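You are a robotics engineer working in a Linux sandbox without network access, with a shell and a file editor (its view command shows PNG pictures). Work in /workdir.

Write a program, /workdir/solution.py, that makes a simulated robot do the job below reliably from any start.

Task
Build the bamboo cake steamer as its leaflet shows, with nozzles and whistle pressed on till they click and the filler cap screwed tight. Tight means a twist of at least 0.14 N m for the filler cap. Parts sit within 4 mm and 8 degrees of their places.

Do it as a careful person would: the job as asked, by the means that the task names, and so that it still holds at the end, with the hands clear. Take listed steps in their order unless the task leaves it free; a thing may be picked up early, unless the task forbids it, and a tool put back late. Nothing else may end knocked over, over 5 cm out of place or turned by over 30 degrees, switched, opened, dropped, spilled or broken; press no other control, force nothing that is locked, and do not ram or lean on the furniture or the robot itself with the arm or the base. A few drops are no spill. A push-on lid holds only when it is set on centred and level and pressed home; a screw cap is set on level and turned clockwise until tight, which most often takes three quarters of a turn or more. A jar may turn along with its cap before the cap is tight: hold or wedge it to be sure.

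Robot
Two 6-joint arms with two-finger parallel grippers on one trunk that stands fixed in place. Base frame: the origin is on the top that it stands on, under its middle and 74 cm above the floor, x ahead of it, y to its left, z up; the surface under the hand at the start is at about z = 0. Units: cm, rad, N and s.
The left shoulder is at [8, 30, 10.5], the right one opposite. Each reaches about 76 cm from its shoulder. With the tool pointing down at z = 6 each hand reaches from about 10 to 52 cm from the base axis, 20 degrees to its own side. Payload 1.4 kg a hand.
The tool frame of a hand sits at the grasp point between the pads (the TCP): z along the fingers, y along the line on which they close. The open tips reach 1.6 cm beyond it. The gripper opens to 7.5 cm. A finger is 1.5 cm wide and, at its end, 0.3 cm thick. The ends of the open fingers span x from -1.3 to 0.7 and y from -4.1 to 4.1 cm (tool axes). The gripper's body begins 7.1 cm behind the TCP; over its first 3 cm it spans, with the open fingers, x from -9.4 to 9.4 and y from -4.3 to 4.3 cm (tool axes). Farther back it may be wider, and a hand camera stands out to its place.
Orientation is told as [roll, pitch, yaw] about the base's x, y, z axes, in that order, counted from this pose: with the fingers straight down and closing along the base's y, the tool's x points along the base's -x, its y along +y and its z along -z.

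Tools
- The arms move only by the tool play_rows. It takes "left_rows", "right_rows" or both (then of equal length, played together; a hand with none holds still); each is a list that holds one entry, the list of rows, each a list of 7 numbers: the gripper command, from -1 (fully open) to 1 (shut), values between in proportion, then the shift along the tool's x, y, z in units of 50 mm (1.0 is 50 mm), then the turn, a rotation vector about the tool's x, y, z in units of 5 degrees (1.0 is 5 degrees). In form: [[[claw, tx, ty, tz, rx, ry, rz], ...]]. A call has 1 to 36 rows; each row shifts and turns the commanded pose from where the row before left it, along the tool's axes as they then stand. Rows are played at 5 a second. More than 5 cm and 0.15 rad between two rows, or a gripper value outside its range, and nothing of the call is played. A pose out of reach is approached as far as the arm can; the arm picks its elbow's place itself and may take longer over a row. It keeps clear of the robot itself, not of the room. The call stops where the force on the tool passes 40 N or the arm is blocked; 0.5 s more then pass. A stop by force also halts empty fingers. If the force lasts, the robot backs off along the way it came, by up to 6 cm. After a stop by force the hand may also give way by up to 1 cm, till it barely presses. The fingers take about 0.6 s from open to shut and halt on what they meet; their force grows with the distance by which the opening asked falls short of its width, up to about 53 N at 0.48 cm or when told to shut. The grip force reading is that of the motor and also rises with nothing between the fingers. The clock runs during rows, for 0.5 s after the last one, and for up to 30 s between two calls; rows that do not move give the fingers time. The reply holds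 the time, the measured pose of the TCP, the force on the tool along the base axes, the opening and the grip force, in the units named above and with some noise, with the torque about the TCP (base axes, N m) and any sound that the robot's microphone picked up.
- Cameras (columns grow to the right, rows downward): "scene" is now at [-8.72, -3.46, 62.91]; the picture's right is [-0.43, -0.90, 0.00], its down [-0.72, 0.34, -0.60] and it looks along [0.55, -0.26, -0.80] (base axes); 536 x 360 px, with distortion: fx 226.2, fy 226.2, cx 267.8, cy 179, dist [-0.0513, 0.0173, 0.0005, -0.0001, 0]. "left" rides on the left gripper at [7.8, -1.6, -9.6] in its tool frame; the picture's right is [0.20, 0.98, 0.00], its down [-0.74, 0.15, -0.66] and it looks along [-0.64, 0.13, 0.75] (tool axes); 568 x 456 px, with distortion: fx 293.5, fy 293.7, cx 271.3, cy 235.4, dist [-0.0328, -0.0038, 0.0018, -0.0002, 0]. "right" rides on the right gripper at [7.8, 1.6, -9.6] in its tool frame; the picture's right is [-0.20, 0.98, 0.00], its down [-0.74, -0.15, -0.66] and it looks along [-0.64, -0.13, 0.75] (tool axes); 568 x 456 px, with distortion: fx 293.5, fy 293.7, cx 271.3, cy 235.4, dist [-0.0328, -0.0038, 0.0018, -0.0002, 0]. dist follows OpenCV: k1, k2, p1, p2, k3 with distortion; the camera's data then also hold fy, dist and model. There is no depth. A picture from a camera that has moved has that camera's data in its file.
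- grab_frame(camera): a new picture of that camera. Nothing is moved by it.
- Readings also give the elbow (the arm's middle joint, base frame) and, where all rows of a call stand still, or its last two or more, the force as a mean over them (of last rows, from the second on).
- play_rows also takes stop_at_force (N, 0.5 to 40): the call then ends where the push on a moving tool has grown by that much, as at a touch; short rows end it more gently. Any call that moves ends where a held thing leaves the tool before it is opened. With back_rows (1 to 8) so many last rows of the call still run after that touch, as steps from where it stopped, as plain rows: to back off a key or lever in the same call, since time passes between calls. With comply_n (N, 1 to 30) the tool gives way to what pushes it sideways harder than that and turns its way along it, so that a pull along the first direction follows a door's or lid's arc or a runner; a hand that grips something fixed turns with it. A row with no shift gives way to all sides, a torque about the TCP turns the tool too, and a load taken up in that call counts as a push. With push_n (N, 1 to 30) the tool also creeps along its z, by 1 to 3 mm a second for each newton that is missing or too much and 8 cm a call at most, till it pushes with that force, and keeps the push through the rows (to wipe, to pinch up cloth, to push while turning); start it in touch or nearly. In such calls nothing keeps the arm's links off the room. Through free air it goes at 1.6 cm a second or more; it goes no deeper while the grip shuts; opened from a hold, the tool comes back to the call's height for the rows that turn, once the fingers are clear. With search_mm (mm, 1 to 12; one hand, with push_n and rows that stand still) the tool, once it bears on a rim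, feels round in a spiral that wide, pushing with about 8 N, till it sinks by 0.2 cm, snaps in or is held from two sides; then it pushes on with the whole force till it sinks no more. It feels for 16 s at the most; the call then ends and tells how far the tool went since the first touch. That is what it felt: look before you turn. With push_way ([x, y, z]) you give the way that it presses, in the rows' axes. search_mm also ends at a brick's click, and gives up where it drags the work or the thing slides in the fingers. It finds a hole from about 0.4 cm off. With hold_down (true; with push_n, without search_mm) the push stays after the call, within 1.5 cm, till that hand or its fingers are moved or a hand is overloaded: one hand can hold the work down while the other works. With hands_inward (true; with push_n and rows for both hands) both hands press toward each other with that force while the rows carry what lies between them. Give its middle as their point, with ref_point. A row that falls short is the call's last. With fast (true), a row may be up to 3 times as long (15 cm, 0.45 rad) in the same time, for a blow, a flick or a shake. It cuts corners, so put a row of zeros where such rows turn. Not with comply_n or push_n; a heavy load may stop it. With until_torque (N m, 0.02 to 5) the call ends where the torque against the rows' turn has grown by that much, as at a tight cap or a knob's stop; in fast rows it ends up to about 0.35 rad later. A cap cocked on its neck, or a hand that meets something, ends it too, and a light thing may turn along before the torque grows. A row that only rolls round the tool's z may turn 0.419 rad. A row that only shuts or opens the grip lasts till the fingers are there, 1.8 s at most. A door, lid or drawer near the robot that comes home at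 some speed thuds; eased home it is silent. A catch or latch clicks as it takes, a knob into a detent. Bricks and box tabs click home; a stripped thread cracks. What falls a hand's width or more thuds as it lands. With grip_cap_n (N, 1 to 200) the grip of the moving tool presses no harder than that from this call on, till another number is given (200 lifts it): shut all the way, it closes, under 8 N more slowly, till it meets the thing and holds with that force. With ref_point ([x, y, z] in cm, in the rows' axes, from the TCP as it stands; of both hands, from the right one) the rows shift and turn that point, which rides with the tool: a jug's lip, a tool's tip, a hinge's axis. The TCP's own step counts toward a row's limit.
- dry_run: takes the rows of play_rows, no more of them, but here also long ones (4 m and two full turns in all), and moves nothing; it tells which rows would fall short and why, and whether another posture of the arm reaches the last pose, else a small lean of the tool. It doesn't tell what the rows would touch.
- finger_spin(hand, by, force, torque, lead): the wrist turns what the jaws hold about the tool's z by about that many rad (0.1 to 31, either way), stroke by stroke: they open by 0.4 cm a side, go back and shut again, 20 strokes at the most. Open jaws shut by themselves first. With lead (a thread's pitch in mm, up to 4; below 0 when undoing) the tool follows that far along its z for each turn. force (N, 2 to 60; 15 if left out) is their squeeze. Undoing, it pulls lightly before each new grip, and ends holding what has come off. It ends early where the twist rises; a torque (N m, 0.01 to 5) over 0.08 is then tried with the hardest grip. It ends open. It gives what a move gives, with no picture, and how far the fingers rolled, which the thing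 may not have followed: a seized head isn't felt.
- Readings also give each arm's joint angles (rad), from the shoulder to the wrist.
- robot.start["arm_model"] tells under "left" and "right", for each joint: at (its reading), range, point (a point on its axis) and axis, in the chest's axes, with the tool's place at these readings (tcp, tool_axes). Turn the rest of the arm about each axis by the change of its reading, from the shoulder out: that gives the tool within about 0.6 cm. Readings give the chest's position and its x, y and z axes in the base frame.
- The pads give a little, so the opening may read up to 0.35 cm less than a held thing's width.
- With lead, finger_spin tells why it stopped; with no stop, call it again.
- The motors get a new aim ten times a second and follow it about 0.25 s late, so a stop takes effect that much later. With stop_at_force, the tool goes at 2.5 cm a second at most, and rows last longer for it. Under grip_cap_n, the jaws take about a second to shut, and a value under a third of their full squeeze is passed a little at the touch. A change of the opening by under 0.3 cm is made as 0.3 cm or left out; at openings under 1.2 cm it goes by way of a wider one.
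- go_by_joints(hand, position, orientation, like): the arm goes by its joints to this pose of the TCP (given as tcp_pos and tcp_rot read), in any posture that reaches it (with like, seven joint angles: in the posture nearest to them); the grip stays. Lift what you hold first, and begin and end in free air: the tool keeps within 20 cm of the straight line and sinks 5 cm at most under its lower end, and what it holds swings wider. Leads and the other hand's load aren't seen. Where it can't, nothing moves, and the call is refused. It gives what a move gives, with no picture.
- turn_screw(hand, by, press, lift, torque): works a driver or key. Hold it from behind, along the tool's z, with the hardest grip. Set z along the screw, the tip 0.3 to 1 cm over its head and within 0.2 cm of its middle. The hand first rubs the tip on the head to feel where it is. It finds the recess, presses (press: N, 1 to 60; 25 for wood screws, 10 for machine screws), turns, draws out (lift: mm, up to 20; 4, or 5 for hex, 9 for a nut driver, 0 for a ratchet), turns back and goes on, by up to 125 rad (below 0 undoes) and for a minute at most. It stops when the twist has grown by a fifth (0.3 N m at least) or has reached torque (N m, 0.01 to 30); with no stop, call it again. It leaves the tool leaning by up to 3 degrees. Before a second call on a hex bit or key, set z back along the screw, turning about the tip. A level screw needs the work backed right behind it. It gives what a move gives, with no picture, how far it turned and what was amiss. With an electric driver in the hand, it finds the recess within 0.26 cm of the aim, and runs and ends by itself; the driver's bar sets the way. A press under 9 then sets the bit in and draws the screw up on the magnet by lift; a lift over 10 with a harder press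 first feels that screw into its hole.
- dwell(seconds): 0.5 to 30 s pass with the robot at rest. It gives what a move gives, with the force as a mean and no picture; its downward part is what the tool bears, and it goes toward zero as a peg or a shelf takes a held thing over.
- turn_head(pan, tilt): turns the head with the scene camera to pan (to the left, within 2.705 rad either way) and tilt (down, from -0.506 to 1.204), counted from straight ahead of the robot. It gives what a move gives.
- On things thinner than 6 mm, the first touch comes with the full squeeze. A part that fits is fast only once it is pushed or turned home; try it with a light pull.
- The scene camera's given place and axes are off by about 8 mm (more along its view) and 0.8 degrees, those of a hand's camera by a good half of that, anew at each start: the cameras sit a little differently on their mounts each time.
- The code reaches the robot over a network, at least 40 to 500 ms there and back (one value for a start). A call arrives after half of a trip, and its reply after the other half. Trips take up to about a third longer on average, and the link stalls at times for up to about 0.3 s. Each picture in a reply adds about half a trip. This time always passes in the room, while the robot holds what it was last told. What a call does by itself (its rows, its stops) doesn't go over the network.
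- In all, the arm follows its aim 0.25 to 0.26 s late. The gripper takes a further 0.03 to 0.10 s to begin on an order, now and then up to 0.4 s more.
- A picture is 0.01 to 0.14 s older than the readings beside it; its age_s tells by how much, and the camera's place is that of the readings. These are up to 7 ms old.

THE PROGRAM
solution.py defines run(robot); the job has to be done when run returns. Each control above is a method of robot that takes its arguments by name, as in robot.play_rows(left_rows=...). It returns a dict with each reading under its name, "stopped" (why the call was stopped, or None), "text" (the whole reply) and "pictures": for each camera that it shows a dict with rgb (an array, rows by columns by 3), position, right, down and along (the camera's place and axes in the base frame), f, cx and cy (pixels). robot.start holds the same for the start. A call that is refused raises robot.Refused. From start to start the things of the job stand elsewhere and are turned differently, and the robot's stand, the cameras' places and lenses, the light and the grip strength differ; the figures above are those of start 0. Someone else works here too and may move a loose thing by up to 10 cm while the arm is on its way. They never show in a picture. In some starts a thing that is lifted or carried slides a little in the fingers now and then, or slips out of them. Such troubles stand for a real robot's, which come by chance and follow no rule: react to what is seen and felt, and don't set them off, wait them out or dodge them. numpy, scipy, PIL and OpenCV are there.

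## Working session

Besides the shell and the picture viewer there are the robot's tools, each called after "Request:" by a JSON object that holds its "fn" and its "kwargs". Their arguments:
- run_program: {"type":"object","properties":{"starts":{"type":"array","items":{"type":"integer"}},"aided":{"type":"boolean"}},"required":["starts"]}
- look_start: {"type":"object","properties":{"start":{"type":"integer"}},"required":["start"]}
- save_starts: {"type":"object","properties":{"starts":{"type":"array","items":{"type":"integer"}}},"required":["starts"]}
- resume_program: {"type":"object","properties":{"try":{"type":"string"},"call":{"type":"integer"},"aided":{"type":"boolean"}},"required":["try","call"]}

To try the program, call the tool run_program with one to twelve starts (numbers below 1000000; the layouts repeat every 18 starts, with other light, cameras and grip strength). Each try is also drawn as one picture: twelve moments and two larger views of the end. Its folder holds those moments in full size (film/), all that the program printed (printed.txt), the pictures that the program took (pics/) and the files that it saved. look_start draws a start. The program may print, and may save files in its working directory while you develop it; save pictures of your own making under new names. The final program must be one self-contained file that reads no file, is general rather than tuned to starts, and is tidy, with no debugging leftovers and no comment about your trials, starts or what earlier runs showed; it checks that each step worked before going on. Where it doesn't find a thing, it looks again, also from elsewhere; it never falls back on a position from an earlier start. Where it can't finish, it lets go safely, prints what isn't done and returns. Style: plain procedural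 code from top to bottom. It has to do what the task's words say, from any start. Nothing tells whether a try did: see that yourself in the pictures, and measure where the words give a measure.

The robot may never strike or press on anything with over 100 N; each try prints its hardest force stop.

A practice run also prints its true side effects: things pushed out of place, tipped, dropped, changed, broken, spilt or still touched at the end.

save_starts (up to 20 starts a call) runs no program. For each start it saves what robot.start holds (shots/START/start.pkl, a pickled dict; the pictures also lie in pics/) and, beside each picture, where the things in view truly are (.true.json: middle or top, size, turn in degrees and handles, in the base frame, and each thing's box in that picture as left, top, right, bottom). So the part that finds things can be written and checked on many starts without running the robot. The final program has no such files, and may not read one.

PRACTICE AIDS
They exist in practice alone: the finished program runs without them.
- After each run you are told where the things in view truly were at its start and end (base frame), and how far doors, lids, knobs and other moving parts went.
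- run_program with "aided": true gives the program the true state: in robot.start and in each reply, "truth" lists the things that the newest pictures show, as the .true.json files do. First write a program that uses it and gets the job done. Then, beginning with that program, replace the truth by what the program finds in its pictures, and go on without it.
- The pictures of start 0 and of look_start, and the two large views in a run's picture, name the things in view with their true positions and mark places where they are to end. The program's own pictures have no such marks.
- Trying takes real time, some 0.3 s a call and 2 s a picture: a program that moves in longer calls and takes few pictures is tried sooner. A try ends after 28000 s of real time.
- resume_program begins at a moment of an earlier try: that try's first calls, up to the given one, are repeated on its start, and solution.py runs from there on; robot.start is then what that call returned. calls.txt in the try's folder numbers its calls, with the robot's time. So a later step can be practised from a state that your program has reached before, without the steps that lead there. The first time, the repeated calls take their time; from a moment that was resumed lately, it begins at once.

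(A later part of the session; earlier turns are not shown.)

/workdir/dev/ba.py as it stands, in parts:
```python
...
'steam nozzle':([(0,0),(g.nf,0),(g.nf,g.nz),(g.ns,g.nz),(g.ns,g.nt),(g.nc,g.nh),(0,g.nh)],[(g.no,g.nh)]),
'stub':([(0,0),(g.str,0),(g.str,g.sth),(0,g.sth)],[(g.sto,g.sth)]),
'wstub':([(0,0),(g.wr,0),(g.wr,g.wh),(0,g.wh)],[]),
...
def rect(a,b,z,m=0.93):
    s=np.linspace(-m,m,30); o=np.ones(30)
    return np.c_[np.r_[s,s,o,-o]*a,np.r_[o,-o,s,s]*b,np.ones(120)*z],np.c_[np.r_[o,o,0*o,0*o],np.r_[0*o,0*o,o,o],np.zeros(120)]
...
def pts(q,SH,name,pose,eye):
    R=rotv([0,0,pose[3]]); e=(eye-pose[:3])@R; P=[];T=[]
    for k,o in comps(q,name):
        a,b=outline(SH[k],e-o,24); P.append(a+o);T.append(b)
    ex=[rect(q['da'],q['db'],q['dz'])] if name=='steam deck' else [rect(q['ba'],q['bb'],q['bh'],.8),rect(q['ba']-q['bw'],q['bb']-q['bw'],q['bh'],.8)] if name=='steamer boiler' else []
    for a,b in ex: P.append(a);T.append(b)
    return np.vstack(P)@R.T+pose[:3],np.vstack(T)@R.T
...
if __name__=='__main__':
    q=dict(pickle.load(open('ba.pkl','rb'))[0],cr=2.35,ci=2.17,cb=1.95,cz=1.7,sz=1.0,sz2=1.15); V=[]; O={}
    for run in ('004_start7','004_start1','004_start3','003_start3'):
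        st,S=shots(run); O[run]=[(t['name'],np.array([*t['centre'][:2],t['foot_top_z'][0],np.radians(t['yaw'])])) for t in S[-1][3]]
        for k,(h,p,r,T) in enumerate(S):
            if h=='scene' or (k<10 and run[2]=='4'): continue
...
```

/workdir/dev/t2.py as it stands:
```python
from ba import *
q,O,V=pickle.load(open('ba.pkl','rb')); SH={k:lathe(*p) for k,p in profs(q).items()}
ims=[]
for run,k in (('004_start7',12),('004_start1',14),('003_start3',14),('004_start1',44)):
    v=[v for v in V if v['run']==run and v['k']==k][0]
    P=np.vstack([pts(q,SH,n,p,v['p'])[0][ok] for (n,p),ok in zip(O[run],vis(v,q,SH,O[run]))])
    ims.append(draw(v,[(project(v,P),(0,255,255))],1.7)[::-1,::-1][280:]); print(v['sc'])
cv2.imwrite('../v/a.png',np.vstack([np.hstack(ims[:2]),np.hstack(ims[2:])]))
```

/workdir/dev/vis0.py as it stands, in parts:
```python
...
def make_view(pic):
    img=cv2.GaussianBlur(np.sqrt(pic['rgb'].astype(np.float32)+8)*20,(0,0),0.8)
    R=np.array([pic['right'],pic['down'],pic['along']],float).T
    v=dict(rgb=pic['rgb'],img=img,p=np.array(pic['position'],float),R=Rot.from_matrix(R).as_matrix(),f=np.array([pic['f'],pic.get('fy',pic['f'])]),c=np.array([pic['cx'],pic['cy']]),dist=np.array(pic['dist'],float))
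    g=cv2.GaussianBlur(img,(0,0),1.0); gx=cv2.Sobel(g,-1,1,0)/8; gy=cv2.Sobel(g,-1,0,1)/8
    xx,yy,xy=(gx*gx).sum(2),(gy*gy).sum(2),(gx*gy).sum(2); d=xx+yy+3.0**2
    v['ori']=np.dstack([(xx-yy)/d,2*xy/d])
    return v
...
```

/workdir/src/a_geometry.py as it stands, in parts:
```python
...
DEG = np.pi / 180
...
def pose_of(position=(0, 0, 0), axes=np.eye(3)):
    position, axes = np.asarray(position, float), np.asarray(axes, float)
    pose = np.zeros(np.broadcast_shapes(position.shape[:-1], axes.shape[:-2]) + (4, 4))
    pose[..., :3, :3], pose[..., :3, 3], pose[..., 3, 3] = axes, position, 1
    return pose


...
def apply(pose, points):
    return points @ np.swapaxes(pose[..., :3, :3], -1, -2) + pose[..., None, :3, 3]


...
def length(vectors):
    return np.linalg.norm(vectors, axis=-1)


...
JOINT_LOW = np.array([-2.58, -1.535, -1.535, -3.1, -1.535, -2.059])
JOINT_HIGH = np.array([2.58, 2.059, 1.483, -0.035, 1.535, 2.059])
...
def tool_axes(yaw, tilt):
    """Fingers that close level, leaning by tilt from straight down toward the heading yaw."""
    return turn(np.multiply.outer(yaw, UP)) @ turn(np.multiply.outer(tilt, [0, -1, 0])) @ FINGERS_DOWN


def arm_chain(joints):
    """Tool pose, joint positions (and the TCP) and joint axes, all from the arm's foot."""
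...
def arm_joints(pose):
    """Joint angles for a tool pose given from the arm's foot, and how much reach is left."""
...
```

```bash
cd /workdir; cut -c1-420 runs/005_start3/out.txt; python3 - <<'E'
import pickle,collections,re
R=pickle.load(open('/workdir/runs/005_start3/dry.pkl','rb'))
seen=set()
for rr,t,y,r in R:
    k=re.sub(r'[-\d.]+','#',r['text'])
    if k not in seen and len(seen)<5: seen.add(k); print(rr,t,y,r['text'],list(r))
E
```

```text
dry 20.338833570480347
 [30, -12, 16] 20 [-0.27 -0.02  0.06] [-0.07  0.25  0.26] [-0.6, 0.7, 0.0] [-0.03, 0.03, 0.01] None {'left_mean force': [0.16, 0.21, 0.17], 'right_mean force': [0.5, 0.32, 0.57]} 2.5
 [14, 10, 14] 20 [-0.05 -0.06 -0.05] [ 0.15  0.19 -0.23] [0.2, -0.8, -1.1] [0.02, 0.0, -0.01] None {'left_mean force': [0.09, 0.16, -0.07], 'right_mean force': [-0.25, -1.06, -0.61]} 2.6
 [14, 10, 4] 20 [ 0.   -0.04 -0.07] [ 0.03  0.16 -0.13] [-0.3, -0.2, 0.8] [0.0, -0.01, 0.03] None {'left_mean force': [0.23, 0.36, -0.1], 'right_mean force': [-0.12, 0.16, 0.51]} 2.3
press [14, 10, 2.5] 20 [ 0.02 -0.11  0.03] [-0.07  0.24 -0.11] [-0.1, 0.2, -0.7] [0.03, -0.01, -0.03] None {'left_mean force': [0.03, -0.32, 0.11], 'right_mean force': [0.06, 0.22, 0.17]} 2.0
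press [14, 10, 2] 20 [ 0.01 -0.13  0.04] [-0.07  0.24 -0.11] [-0.9, -0.6, 0.2] [-0.02, -0.02, 0.02] None {'left_mean force': [0.0, 0.06, 0.02], 'right_mean force': [-0.15, -0.03, 0.1]} 1.6
press [14, 10, 1.5] 20 [ 0.04 -0.08  0.22] [ 0.02  0.11 -0.15] [-0.5, 0.6, 5.1] [-0.01, 0.02, 0.04] None {'left_mean force': [-0.09, 0.03, -0.19], 'right_mean force': [-0.05, 0.18, 5.62]} 1.8
press [14, 10, 1] 20 [-0.01 -0.09  0.58] [ 0.02  0.11 -0.15] [-0.5, -3.0, 15.7] [-0.08, 0.03, -0.05] None {'left_mean force': [0.02, -0.09, -0.1], 'right_mean force': [-0.66, -3.02, 15.81]} 1.3
press [14, 10, 0.5] 20 [ 0.   -0.13  0.98] [ 0.19  0.07 -0.15] [-0.6, -4.0, 21.8] [-0.06, 0.02, 0.0] None {'left_mean force': [-0.1, -0.05, 0.04], 'right_mean force': [-1.28, -5.05, 22.03]} 1.4
press [14, 10, 0] 20 [-0.07 -0.21  1.17] [ 0.24  0.06 -0.04] [-0.5, -7.5, 27.0] [-0.06, 0.04, -0.01] None {'left_mean force': [-0.22, -0.35, -0.26], 'right_mean force': [-1.48, -7.12, 26.94]} 1.9
press [14, 10, -0.5] 20 [-0.08 -0.42  1.31] [-0.26  0.17 -0.15] [-3.1, -9.6, 32.7] [-0.06, 0.05, -0.01] None {'left_mean force': [0.02, 0.0, -0.15], 'right_mean force': [-2.0, -9.37, 33.5]} 1.4
press [14, 10, 0] 20 [-0.06 -0.23  1.07] [ 0.12  0.03 -0.17] [-1.5, -7.7, 26.7] [-0.1, 0.04, 0.03] None {'left_mean force': [-0.25, -0.34, 0.11], 'right_mean force': [-1.53, -8.03, 26.18]} 1.5
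press [14, 10, 0.5] 20 [ 0.01 -0.13  0.96] [ 0.41  0.02 -0.15] [-1.2, -7.8, 22.9] [-0.05, 0.01, 0.03] None {'left_mean force': [-0.17, 0.09, -0.29], 'right_mean force': [-1.6, -7.16, 22.74]} 2.1
press [14, 10, 1] 20 [ 0.04 -0.11  0.56] [ 0.31  0.1  -0.25] [-2.1, -4.3, 13.8] [-0.03, 0.04, -0.03] None {'left_mean force': [0.26, 0.07, -0.03], 'right_mean force': [-1.48, -4.46, 13.9]} 1.6
press [14, 10, 1.5] 20 [-0.01 -0.06  0.2 ] [ 0.07  0.09 -0.15] [-0.2, -2.4, 4.2] [0.01, 0.0, 0.04] None {'left_mean force': [0.22, -0.08, -0.07], 'right_mean force': [-0.29, -1.27, 3.43]} 1.9
press [14, 10, 2] 20 [ 0.02 -0.01 -0.11] [ 0.07  0.09 -0.15] [0.3, -1.2, 0.1] [0.01, 0.01, 0.02] None {'left_mean force': [0.31, -0.32, -0.05], 'right_mean force': [-0.46, -0.78, -0.42]} 2.2
press [14, 10, 3] 20 [ 0.04  0.03 -0.12] [ 0.02  0.11 -0.15] [0.5, 0.3, -0.4] [0.01, -0.02, 0.02] None {'left_mean force': [-0.03, -0.17, -0.04], 'right_mean force': [0.07, -0.36, -0.34]} 2.0
 [14, 10, 4] 8 [-0.03 -0.07 -0.05] [ 0.28 -0.18 -0.04] [-1.1, -0.6, 0.3] [0.03, -0.01, -0.04] None {'left_mean force': [0.12, -0.13, -0.03], 'right_mean force': [-0.24, -1.15, -0.12]} 1.3
press [14, 10, 2.5] 8 [-0.07 -0.06  0.06] [ 0.17 -0.15 -0.04] [-0.3, 0.8, -0.6] [0.04, -0.01, -0.03] None {'left_mean force': [-0.27, -0.07, 0.33], 'right_mean force': [-0.09, -0.27, 0.19]} 2.7
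press [14, 10, 2] 8 [-0.04 -0.08  0.02] [ 0.17 -0.15 -0.04] [-0.3, 0.5, 0.4] [-0.01, 0.01, -0.02] None {'left_mean force': [-0.1, 0.09, 0.08], 'right_mean force': [0.24, -0.09, 0.37]} 1.5
press [14, 10, 1.5] 8 [-0.05 -0.05  0.4 ] [ 0.08 -0.02 -0.02] [0.3, 0.9, 8.4] [-0.03, -0.03, 0.02] None {'left_mean force': [-0.18, 0.15, -0.02], 'right_mean force': [0.1, 1.01, 8.31]} 1.7
press [14, 10, 1] 8 [-0.07 -0.09  0.8 ] [ 0.32  0.05 -0.  ] [0.9, 0.1, 15.1] [-0.03, 0.05, 0.0] None {'left_mean force': [-0.1, -0.03, -0.27], 'right_mean force': [0.09, -0.13, 15.65]} 2.0
press [14, 10, 0.5] 8 [-0.04 -0.15  1.19] [ 0.6  -0.01 -0.06] [-0.8, -0.7, 23.9] [-0.1, 0.03, -0.04] None {'left_mean force': [0.02, 0.2, -0.04], 'right_mean force': [-0.93, -0.73, 23.56]} 1.4
press [14, 10, 0] 8 [-0.09 -0.3   1.43] [ 0.14  0.03 -0.07] [-0.5, -1.8, 28.4] [-0.11, 0.03, 0.0] None {'left_mean force': [-0.18, -0.09, -0.09], 'right_mean force': [-0.89, -1.8, 28.47]} 1.4
press [14, 10, -0.5] 8 [-0.09 -0.41  1.54] [-0.07  0.13 -0.12] [-1.3, -3.5, 30.7] [-0.09, 0.05, 0.01] None {'left_mean force': [0.33, 0.0, 0.22], 'right_mean force': [-1.19, -3.05, 30.26]} 2.2
press [14, 10, 0] 8 [-0.1  -0.27  1.39] [-0.09  0.02 -0.02] [-0.9, -2.4, 27.6] [-0.03, 0.03, 0.02] None {'left_mean force': [0.01, -0.06, 0.16], 'right_mean force': [-1.04, -2.18, 27.9]} 1.3
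press [14, 10, 0.5] 8 [-0.02 -0.12  1.16] [ 0.3  -0.06 -0.08] [-1.0, -1.1, 24.5] [-0.08, 0.02, 0.03] None {'left_mean force': [0.1, 0.02, -0.15], 'right_mean force': [-0.99, -1.23, 23.64]} 1.5
press [14, 10, 1] 8 [-0.05 -0.09  0.78] [ 0.19 -0.04  0.04] [-0.2, -2.1, 15.4] [-0.05, 0.0, -0.03] None {'left_mean force': [-0.08, 0.09, -0.18], 'right_mean force': [-0.68, -1.8, 14.98]} 2.1
press [14, 10, 1.5] 8 [-0.05 -0.08  0.38] [ 0.3  -0.06  0.04] [-1.4, -1.8, 6.3] [-0.01, 0.03, 0.01] None {'left_mean force': [0.06, 0.07, -0.13], 'right_mean force': [-0.56, -1.7, 6.25]} 1.4
press [14, 10, 2] 8 [-0.05  0.02 -0.03] [ 0.08 -0.02  0.04] [-0.2, -1.2, -1.1] [-0.01, -0.01, -0.02] None {'left_mean force': [-0.26, -0.14, 0.18], 'right_mean force': [-0.05, -0.9, -0.03]} 1.6
press [14, 10, 3] 8 [-0.05 -0.03 -0.16] [-0.2   0.04  0.04] [-0.5, 0.4, 0.1] [0.0, 0.03, -0.01] None {'left_mean force': [0.17, 0.07, -0.17], 'right_mean force': [-0.04, -0.31, -0.28]} 2.5
stop [14, 10, -1] 8 [-0.01 -0.05  2.99] [-0.09  0.02 -0.08] [-1.3, 1.1, 1.4] [-0.05, -0.02, 0.01] stopped in row 6 (right hand): the force on the tool changed by as much as was asked; the commanded pose now lies on the row's line, as far along as the tool got {'stopped in row 6 (right hand)': "the force on the tool changed by as much as was asked; the commanded pose now lies on the row's line, as far along as the too
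hold [14, 10, -1] 8 [-0.01 -0.05  2.99] [-0.09  0.02 -0.08] [0.2, -0.1, 1.2] [0.01, 0.01, -0.05] None {'left_mean force': [-0.09, -0.02, -0.19], 'right_mean force': [-0.21, 0.47, 1.64]} 1.2
up [14, 10, 2] 8 [-0.1  -0.02  2.88] [-0.18  0.15  0.05] [0.2, -0.6, -0.8] [0.02, 0.0, 0.0] None {'left_mean force': [-0.03, -0.19, -0.12], 'right_mean force': [-0.11, -0.25, -0.46]} 2.2
 [14, 10, 2.5] 20 [-0.02 -0.03  0.05] [-0.    0.   -0.08] [0.1, 1.5, 0.3] [-0.01, 0.02, 0.0] None {'left_mean force': [-0.1, 0.12, 0.26], 'right_mean force': [0.49, 0.73, -0.07]} 1.5
push [14, 10, 2.5] 20 [-0.01 -0.1  -0.98] [ 0.22 -0.05 -0.19] [-1.0, -4.2, 20.8] [-0.05, 0.07, 0.02] None {'left_mean force': [-0.03, 0.0, 0.0], 'right_mean force': [-0.81, -2.26, 11.16]} 1.3
hold [14, 10, 2.5] 20 [-0.01 -0.1  -0.98] [ 0.22 -0.05 -0.19] [-1.0, -3.7, 19.8] [-0.06, 0.02, 0.02] None {'left_mean force': [0.19, -0.03, 0.09], 'right_mean force': [-1.09, -4.02, 19.49]} 1.9
up [14, 10, 5.5] 20 [ 0.01 -0.06 -2.06] [-0.    0.   -0.08] [-0.2, 0.7, -0.9] [-0.01, 0.02, 0.01] None {'left_mean force': [-0.04, -0.14, -0.11], 'right_mean force': [0.38, -0.19, -0.37]} 1.3
 [14, 10, 2.5] 20 [ 0.04 -0.02  0.27] [ 0.11 -0.02 -0.19] [-0.3, 0.3, -0.2] [-0.03, 0.0, 0.01] None {'left_mean force': [0.24, -0.2, 0.19], 'right_mean force': [-0.35, -0.15, 0.45]} 1.0
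search [14, 10, 2.5] 20 [ 0.16 -0.04 -0.88] [ 0.27  0.71 -0.83] [-1.4, -4.2, 8.8] [0.0, 0.02, 0.01] None {'left_mean force': [0.02, 0.06, 0.06], 'right_mean force': [-0.93, -2.13, 8.34], 'the right tool went since the first touch': [0.04, 0.01, 0.0]} 15.7
hold [14, 10, 2.5] 20 [ 0.16 -0.04 -0.88] [ 0.27  0.71 -0.83] [-1.1, -3.6, 10.1] [-0.01, 0.06, 0.01] None {'left_mean force': [-0.05, 0.05, -0.17], 'right_mean force': [-0.99, -3.75, 9.58]} 1.8
up [14, 10, 5.5] 20 [ 0.34  0.1  -1.43] [ 0.41  0.02 -0.15] [-0.2, -0.6, 0.2] [0.01, 0.01, 0.01] None {'left_mean force': [0.05, -0.19, 0.07], 'right_mean force': [0.14, -0.35, -0.22]} 1.3
/workdir/runs/005_start3 True
11 -15 0 right hand would fall short: row 2 (row 2: the arm would meet the robot's body; short by 1.9 cm and 0.0 rad; no clear posture reaches the last pose from here; it does with the tool turned by [-0.244, 0.052, 0.052] rad about the base axes) ['stopped', 'text', 'right hand would fall short', 'pictures']
11 -15 -50 every row is in reach ['stopped', 'text', 'every row is in reach', 'pictures']
11 15 0 right hand would fall short: row 2 (row 2: the arm would meet the robot's body; short by 8.2 cm and 0.0 rad; no clear posture reaches the last pose from here) ['stopped', 'text', 'right hand would fall short', 'pictures']
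```

```bash
cd /workdir
cd dev; python3 - <<'E'
exec(open('../src/a_geometry.py').read())
import pickle,re
R=pickle.load(open('/workdir/runs/005_start3/dry.pkl','rb'))
rows=[]
for rr,t,y,r in R:
    T=pose_of([rr*np.cos(.6),rr*np.sin(.6),3],tool_axes(.6+y*DEG,t*DEG)); q,_=arm_joints(T); _,P,_=arm_chain(q)
    cam=apply(T,np.array([[7.8,1.6,-9.6]]))[0]
    def seg(p,a,b): s=np.clip((p-a)@(b-a)/((b-a)@(b-a)),0,1); return length(p-a-s*(b-a))
    m=re.search(r'\(row \d: (.*?); short by ([\d.]+)',r['text'])
    rows.append((round(seg(cam,P[0],P[1]),1),round(seg(cam,P[1],P[2]),1),round(np.minimum(q-JOINT_LOW,JOINT_HIGH-q).min(),2),rr,t,y,(m.group(1)[-14:]+' '+m.group(2)) if m else 'ok'))
for x in sorted(rows):
    if x[0]<11.5 or x[-1]!='ok': print(*x,end=' | ')
E
python3 - <<'E'
import json,glob
seen={}
for f in glob.glob('/workdir/shots/*/pics/*.true.json'):
    for x in json.load(open(f))['things']: seen[x['name']]=x
import pickle
for r in ('004_start3','004_start1','004_start7'):
  for l in pickle.load(open(f'/workdir/runs/{r}/log.pkl','rb')):
    for x in l.get('truth') or []: seen[x['name']]=x
print()
for k,v in list(seen.items())[7:]: print(v)
E
```

```text
1.6 2.6 0.34 13 25 0 e robot's body 8.0 | 1.9 1.8 0.39 11 15 0 e robot's body 8.2 | 1.9 1.9 0.43 13 15 0 e robot's body 6.3 | 2.3 3.3 0.32 11 25 0 e robot's body 10.0 | 2.7 3.2 0.36 15 25 0 e robot's body 6.0 | 2.9 2.5 0.51 11 0 0 e robot's body 4.9 | 3.4 3.4 0.47 15 15 0 e robot's body 4.4 | 4.1 4.0 0.55 13 0 0 e robot's body 3.0 | 5.4 5.5 0.42 18 25 0 e robot's body 2.9 | 5.7 4.6 0.42 11 -15 0 e robot's body 1.9 | 5.8 5.8 0.58 15 0 0 e robot's body 1.1 | 6.2 6.2 0.55 18 15 0 e robot's body 1.6 | 6.5 6.3 0.49 11 0 50 e robot's body 0.6 | 6.8 6.8 0.41 11 15 50 e robot's body 1.6 | 7.0 6.3 0.44 11 -15 50 e robot's body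 0.5 | 7.2 6.3 0.43 13 -15 0 ok | 7.2 7.3 0.37 11 25 50 e robot's body 2.2 | 7.4 7.4 0.45 13 15 50 ok | 7.5 7.5 0.53 13 0 50 ok | 7.7 7.9 0.4 13 25 50 ok | 8.3 8.3 0.49 21 25 0 ok | 8.4 7.8 0.46 13 -15 50 ok | 8.5 8.5 0.49 15 15 50 ok | 8.6 8.5 0.6 18 0 0 ok | 8.7 8.8 0.43 15 25 50 ok | 8.9 8.9 0.56 15 0 50 ok | 9.0 7.9 0.43 15 -15 0 ok | 9.1 9.1 0.64 21 15 0 ok | 9.4 9.4 0.49 11 0 -50 ok | 9.5 9.5 0.41 11 15 -50 e robot's body 1.5 | 9.7 9.8 0.37 11 25 -50 e robot's body 2.4 | 9.8 9.4 0.44 11 -15 -50 ok | 10.0 9.4 0.47 15 -15 50 ok | 10.4 10.4 0.45 13 15 -50 ok | 10.6 10.6 0.53 13 0 -50 ok | 10.7 10.4 0.43 11 -15 90 e robot's body 3.2 | 10.7 10.7 0.4 13 25 -50 ok | 10.7 10.7 0.5 18 25 50 ok | 10.7 10.7 0.57 18 15 50 ok | 11.3 10.9 0.46 13 -15 -50 ok | 11.3 11.3 0.59 18 0 50 ok | 11.6 11.6 0.42 11 0 90 e robot's body 2.3 | 12.1 11.9 0.48 13 -15 90 e robot's body 1.2 | 12.5 12.5 0.36 11 15 90 e robot's body 2.4 | 12.9 12.9 0.47 13 0 90 e robot's body 0.5 | 13.1 13.1 0.19 11 25 90 e robot's body 2.4 | 13.2 13.1 0.43 11 -15 -90 e robot's body 1.9 | 13.7 13.7 0.43 13 15 90 e robot's body 0.4 | 13.9 13.9 0.42 11 0 -90 e robot's body 2.3 | 14.4 14.4 0.24 13 25 90 e robot's body 0.5 | 14.6 14.6 0.36 11 15 -90 e robot's body 2.3 | 15.2 15.2 0.19 11 25 -90 e robot's body 2.3 | 16.1 16.1 0.43 13 15 -90 e robot's body 0.3 | 
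```

```bash
cd /workdir/dev; python3 - <<'E'
s=open('ba.py').read()
s=s.replace("'stub':([","""'cap':([(0,0),(g.pl,0),(g.pl,g.pz),(g.pu,g.pz),(g.pu,g.ph),(0,g.ph)],[]),
'whistle':([(0,0),(g.xf,0),(g.xf,g.xz),(g.xs,g.xz),(g.xs,g.xy),(g.xh,g.xy),(g.xh,g.xt),(0,g.xu)],[(g.xo,g.xu)]),
'rest':([(.65,0),(g.er,0),(g.er,g.eh),(.65,g.eh)],[]),
'stub':([""")
s=s.replace("cr=2.35,","pl=1.65,pz=1.1,pu=1.85,ph=2.4,xf=1.,xz=1.,xs=.65,xy=3.8,xh=.9,xt=4.9,xu=5.2,xo=.15,er=1.25,eh=2.5,ha=13.9,hb=3.0,hz=6.6,hy=6.0,cr=2.35,")
s=s.replace("        for k,(h,p,r,T) in enumerate(S):","        rod=[np.array([*t['centre'][:2],.4,0]) for t in st['truth'] if t['name']=='push rod'][0]; O[run]+=[('cap',rod+[0,18,0,0]),('whistle',rod+[0,10,0,0]),('rest',rod.copy())]\n        for k,(h,p,r,T) in enumerate(S):")
s=s.replace("q['bh'],.8)] if name","q['bh'],.8),[x[60:] for x in rect(q['ha'],q['hb'],q['hy'],.7)],[x[60:] for x in rect(q['ba'],q['hb'],q['hz'],.7)],(np.array([(sx*x,sy*q['hb'],6.3) for sx in(-1,1) for sy in(-1,1) for x in(12.8,13.1,13.4)]),np.tile([1.,0,0],(12,1)))] if name")
open('ba.py','w').write(s)
s=open('vis0.py').read()
s=s.replace("v=dict(rgb=pic['rgb'],img=img,","v=dict(rgb=pic['rgb'],img=cv2.GaussianBlur(pic['rgb'].astype(np.float32),(0,0),.6),")
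open('vis0.py','w').write(s)
s=open('t2.py').read()
s=s.replace("(('004_start7',12),('004_start1',14),('003_start3',14),('004_start1',44))","(('003_start3',13),('003_start3',15),('004_start1',34),('004_start1',56))").replace("[280:]","[300:]")
open('t2.py','w').write(s)
E
python3 ba.py; python3 t2.py
```

```text
0 [0.56 0.63 0.68 0.76 0.82]
1 [0.56 0.64 0.69 0.77 0.82]
2 [0.57 0.65 0.71 0.77 0.82]
3 [0.57 0.65 0.71 0.77 0.81]
{'cf': 1.35, 'cz': 1.79, 'cr': 2.35, 'ch': 3.11, 'ci': 2.19, 'cb': 1.84, 'ti': 1.42, 'tr': 1.94, 'th': 6.18, 'tg': 3.1, 'sz': 1.07, 'sr': 2.1, 'sz2': 1.07, 'sk': 0.74, 'skz': 1.59, 'skt': 2.88, 'sp': 0.82, 'rr': 0.6, 'rz': 7.01, 'rh': 1.33, 'rt': 8.03, 'nf': 1.17, 'nz': 1.1, 'ns': 0.79, 'nt': 2.96, 'nc': 0.61, 'nh': 3.2, 'no': 0.22, 'da': 12.71, 'db': 7.68, 'dz': 1.03, 'u1': 3.31, 'u2': 9.93, 'v1': -3.62, 'str': 0.41, 'sth': 1.09, 'sto': 0.18, 'nu': -8.52, 'nv': 4.0, 'ner': 1.29, 'neh': 1.08, 'neo': 1.03, 'hu': 5.02, 'hv': 4.81, 'hr': 1.01, 'hi': 0.66, 'hh': 2.85, 'wu': 10.02, 'wv': 4.2, 'wr': 0.33, 'wh': 0.92, 'kv': 1.19, 'ku': 0.01, 'kr': 1.35, 'kz': 1.4, 'kh': 3.03, 'ks': 0.75, 'ba': 12.48, 'bb': 7.4, 'bw': 0.18, 'bh': 7.99, 'pl': 1.73, 'pz': 1.29, 'pu': 1.92, 'ph': 2.28, 'xf': 1.06, 'xz': 1.15, 'xs': 0.69, 'xy': 3.7, 'xh': 1.03, 'xt': 4.85, 'xu': 5.24, 'xo': 0.18, 'er': 1.27, 'eh': 2.42, 'ha': 13.98, 'hb': 2.89, 'hz': 6.54, 'hy': 5.8}
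0.7086811734448464
0.6461988577198072
0.6709042394988792
0.4683786687001272
```

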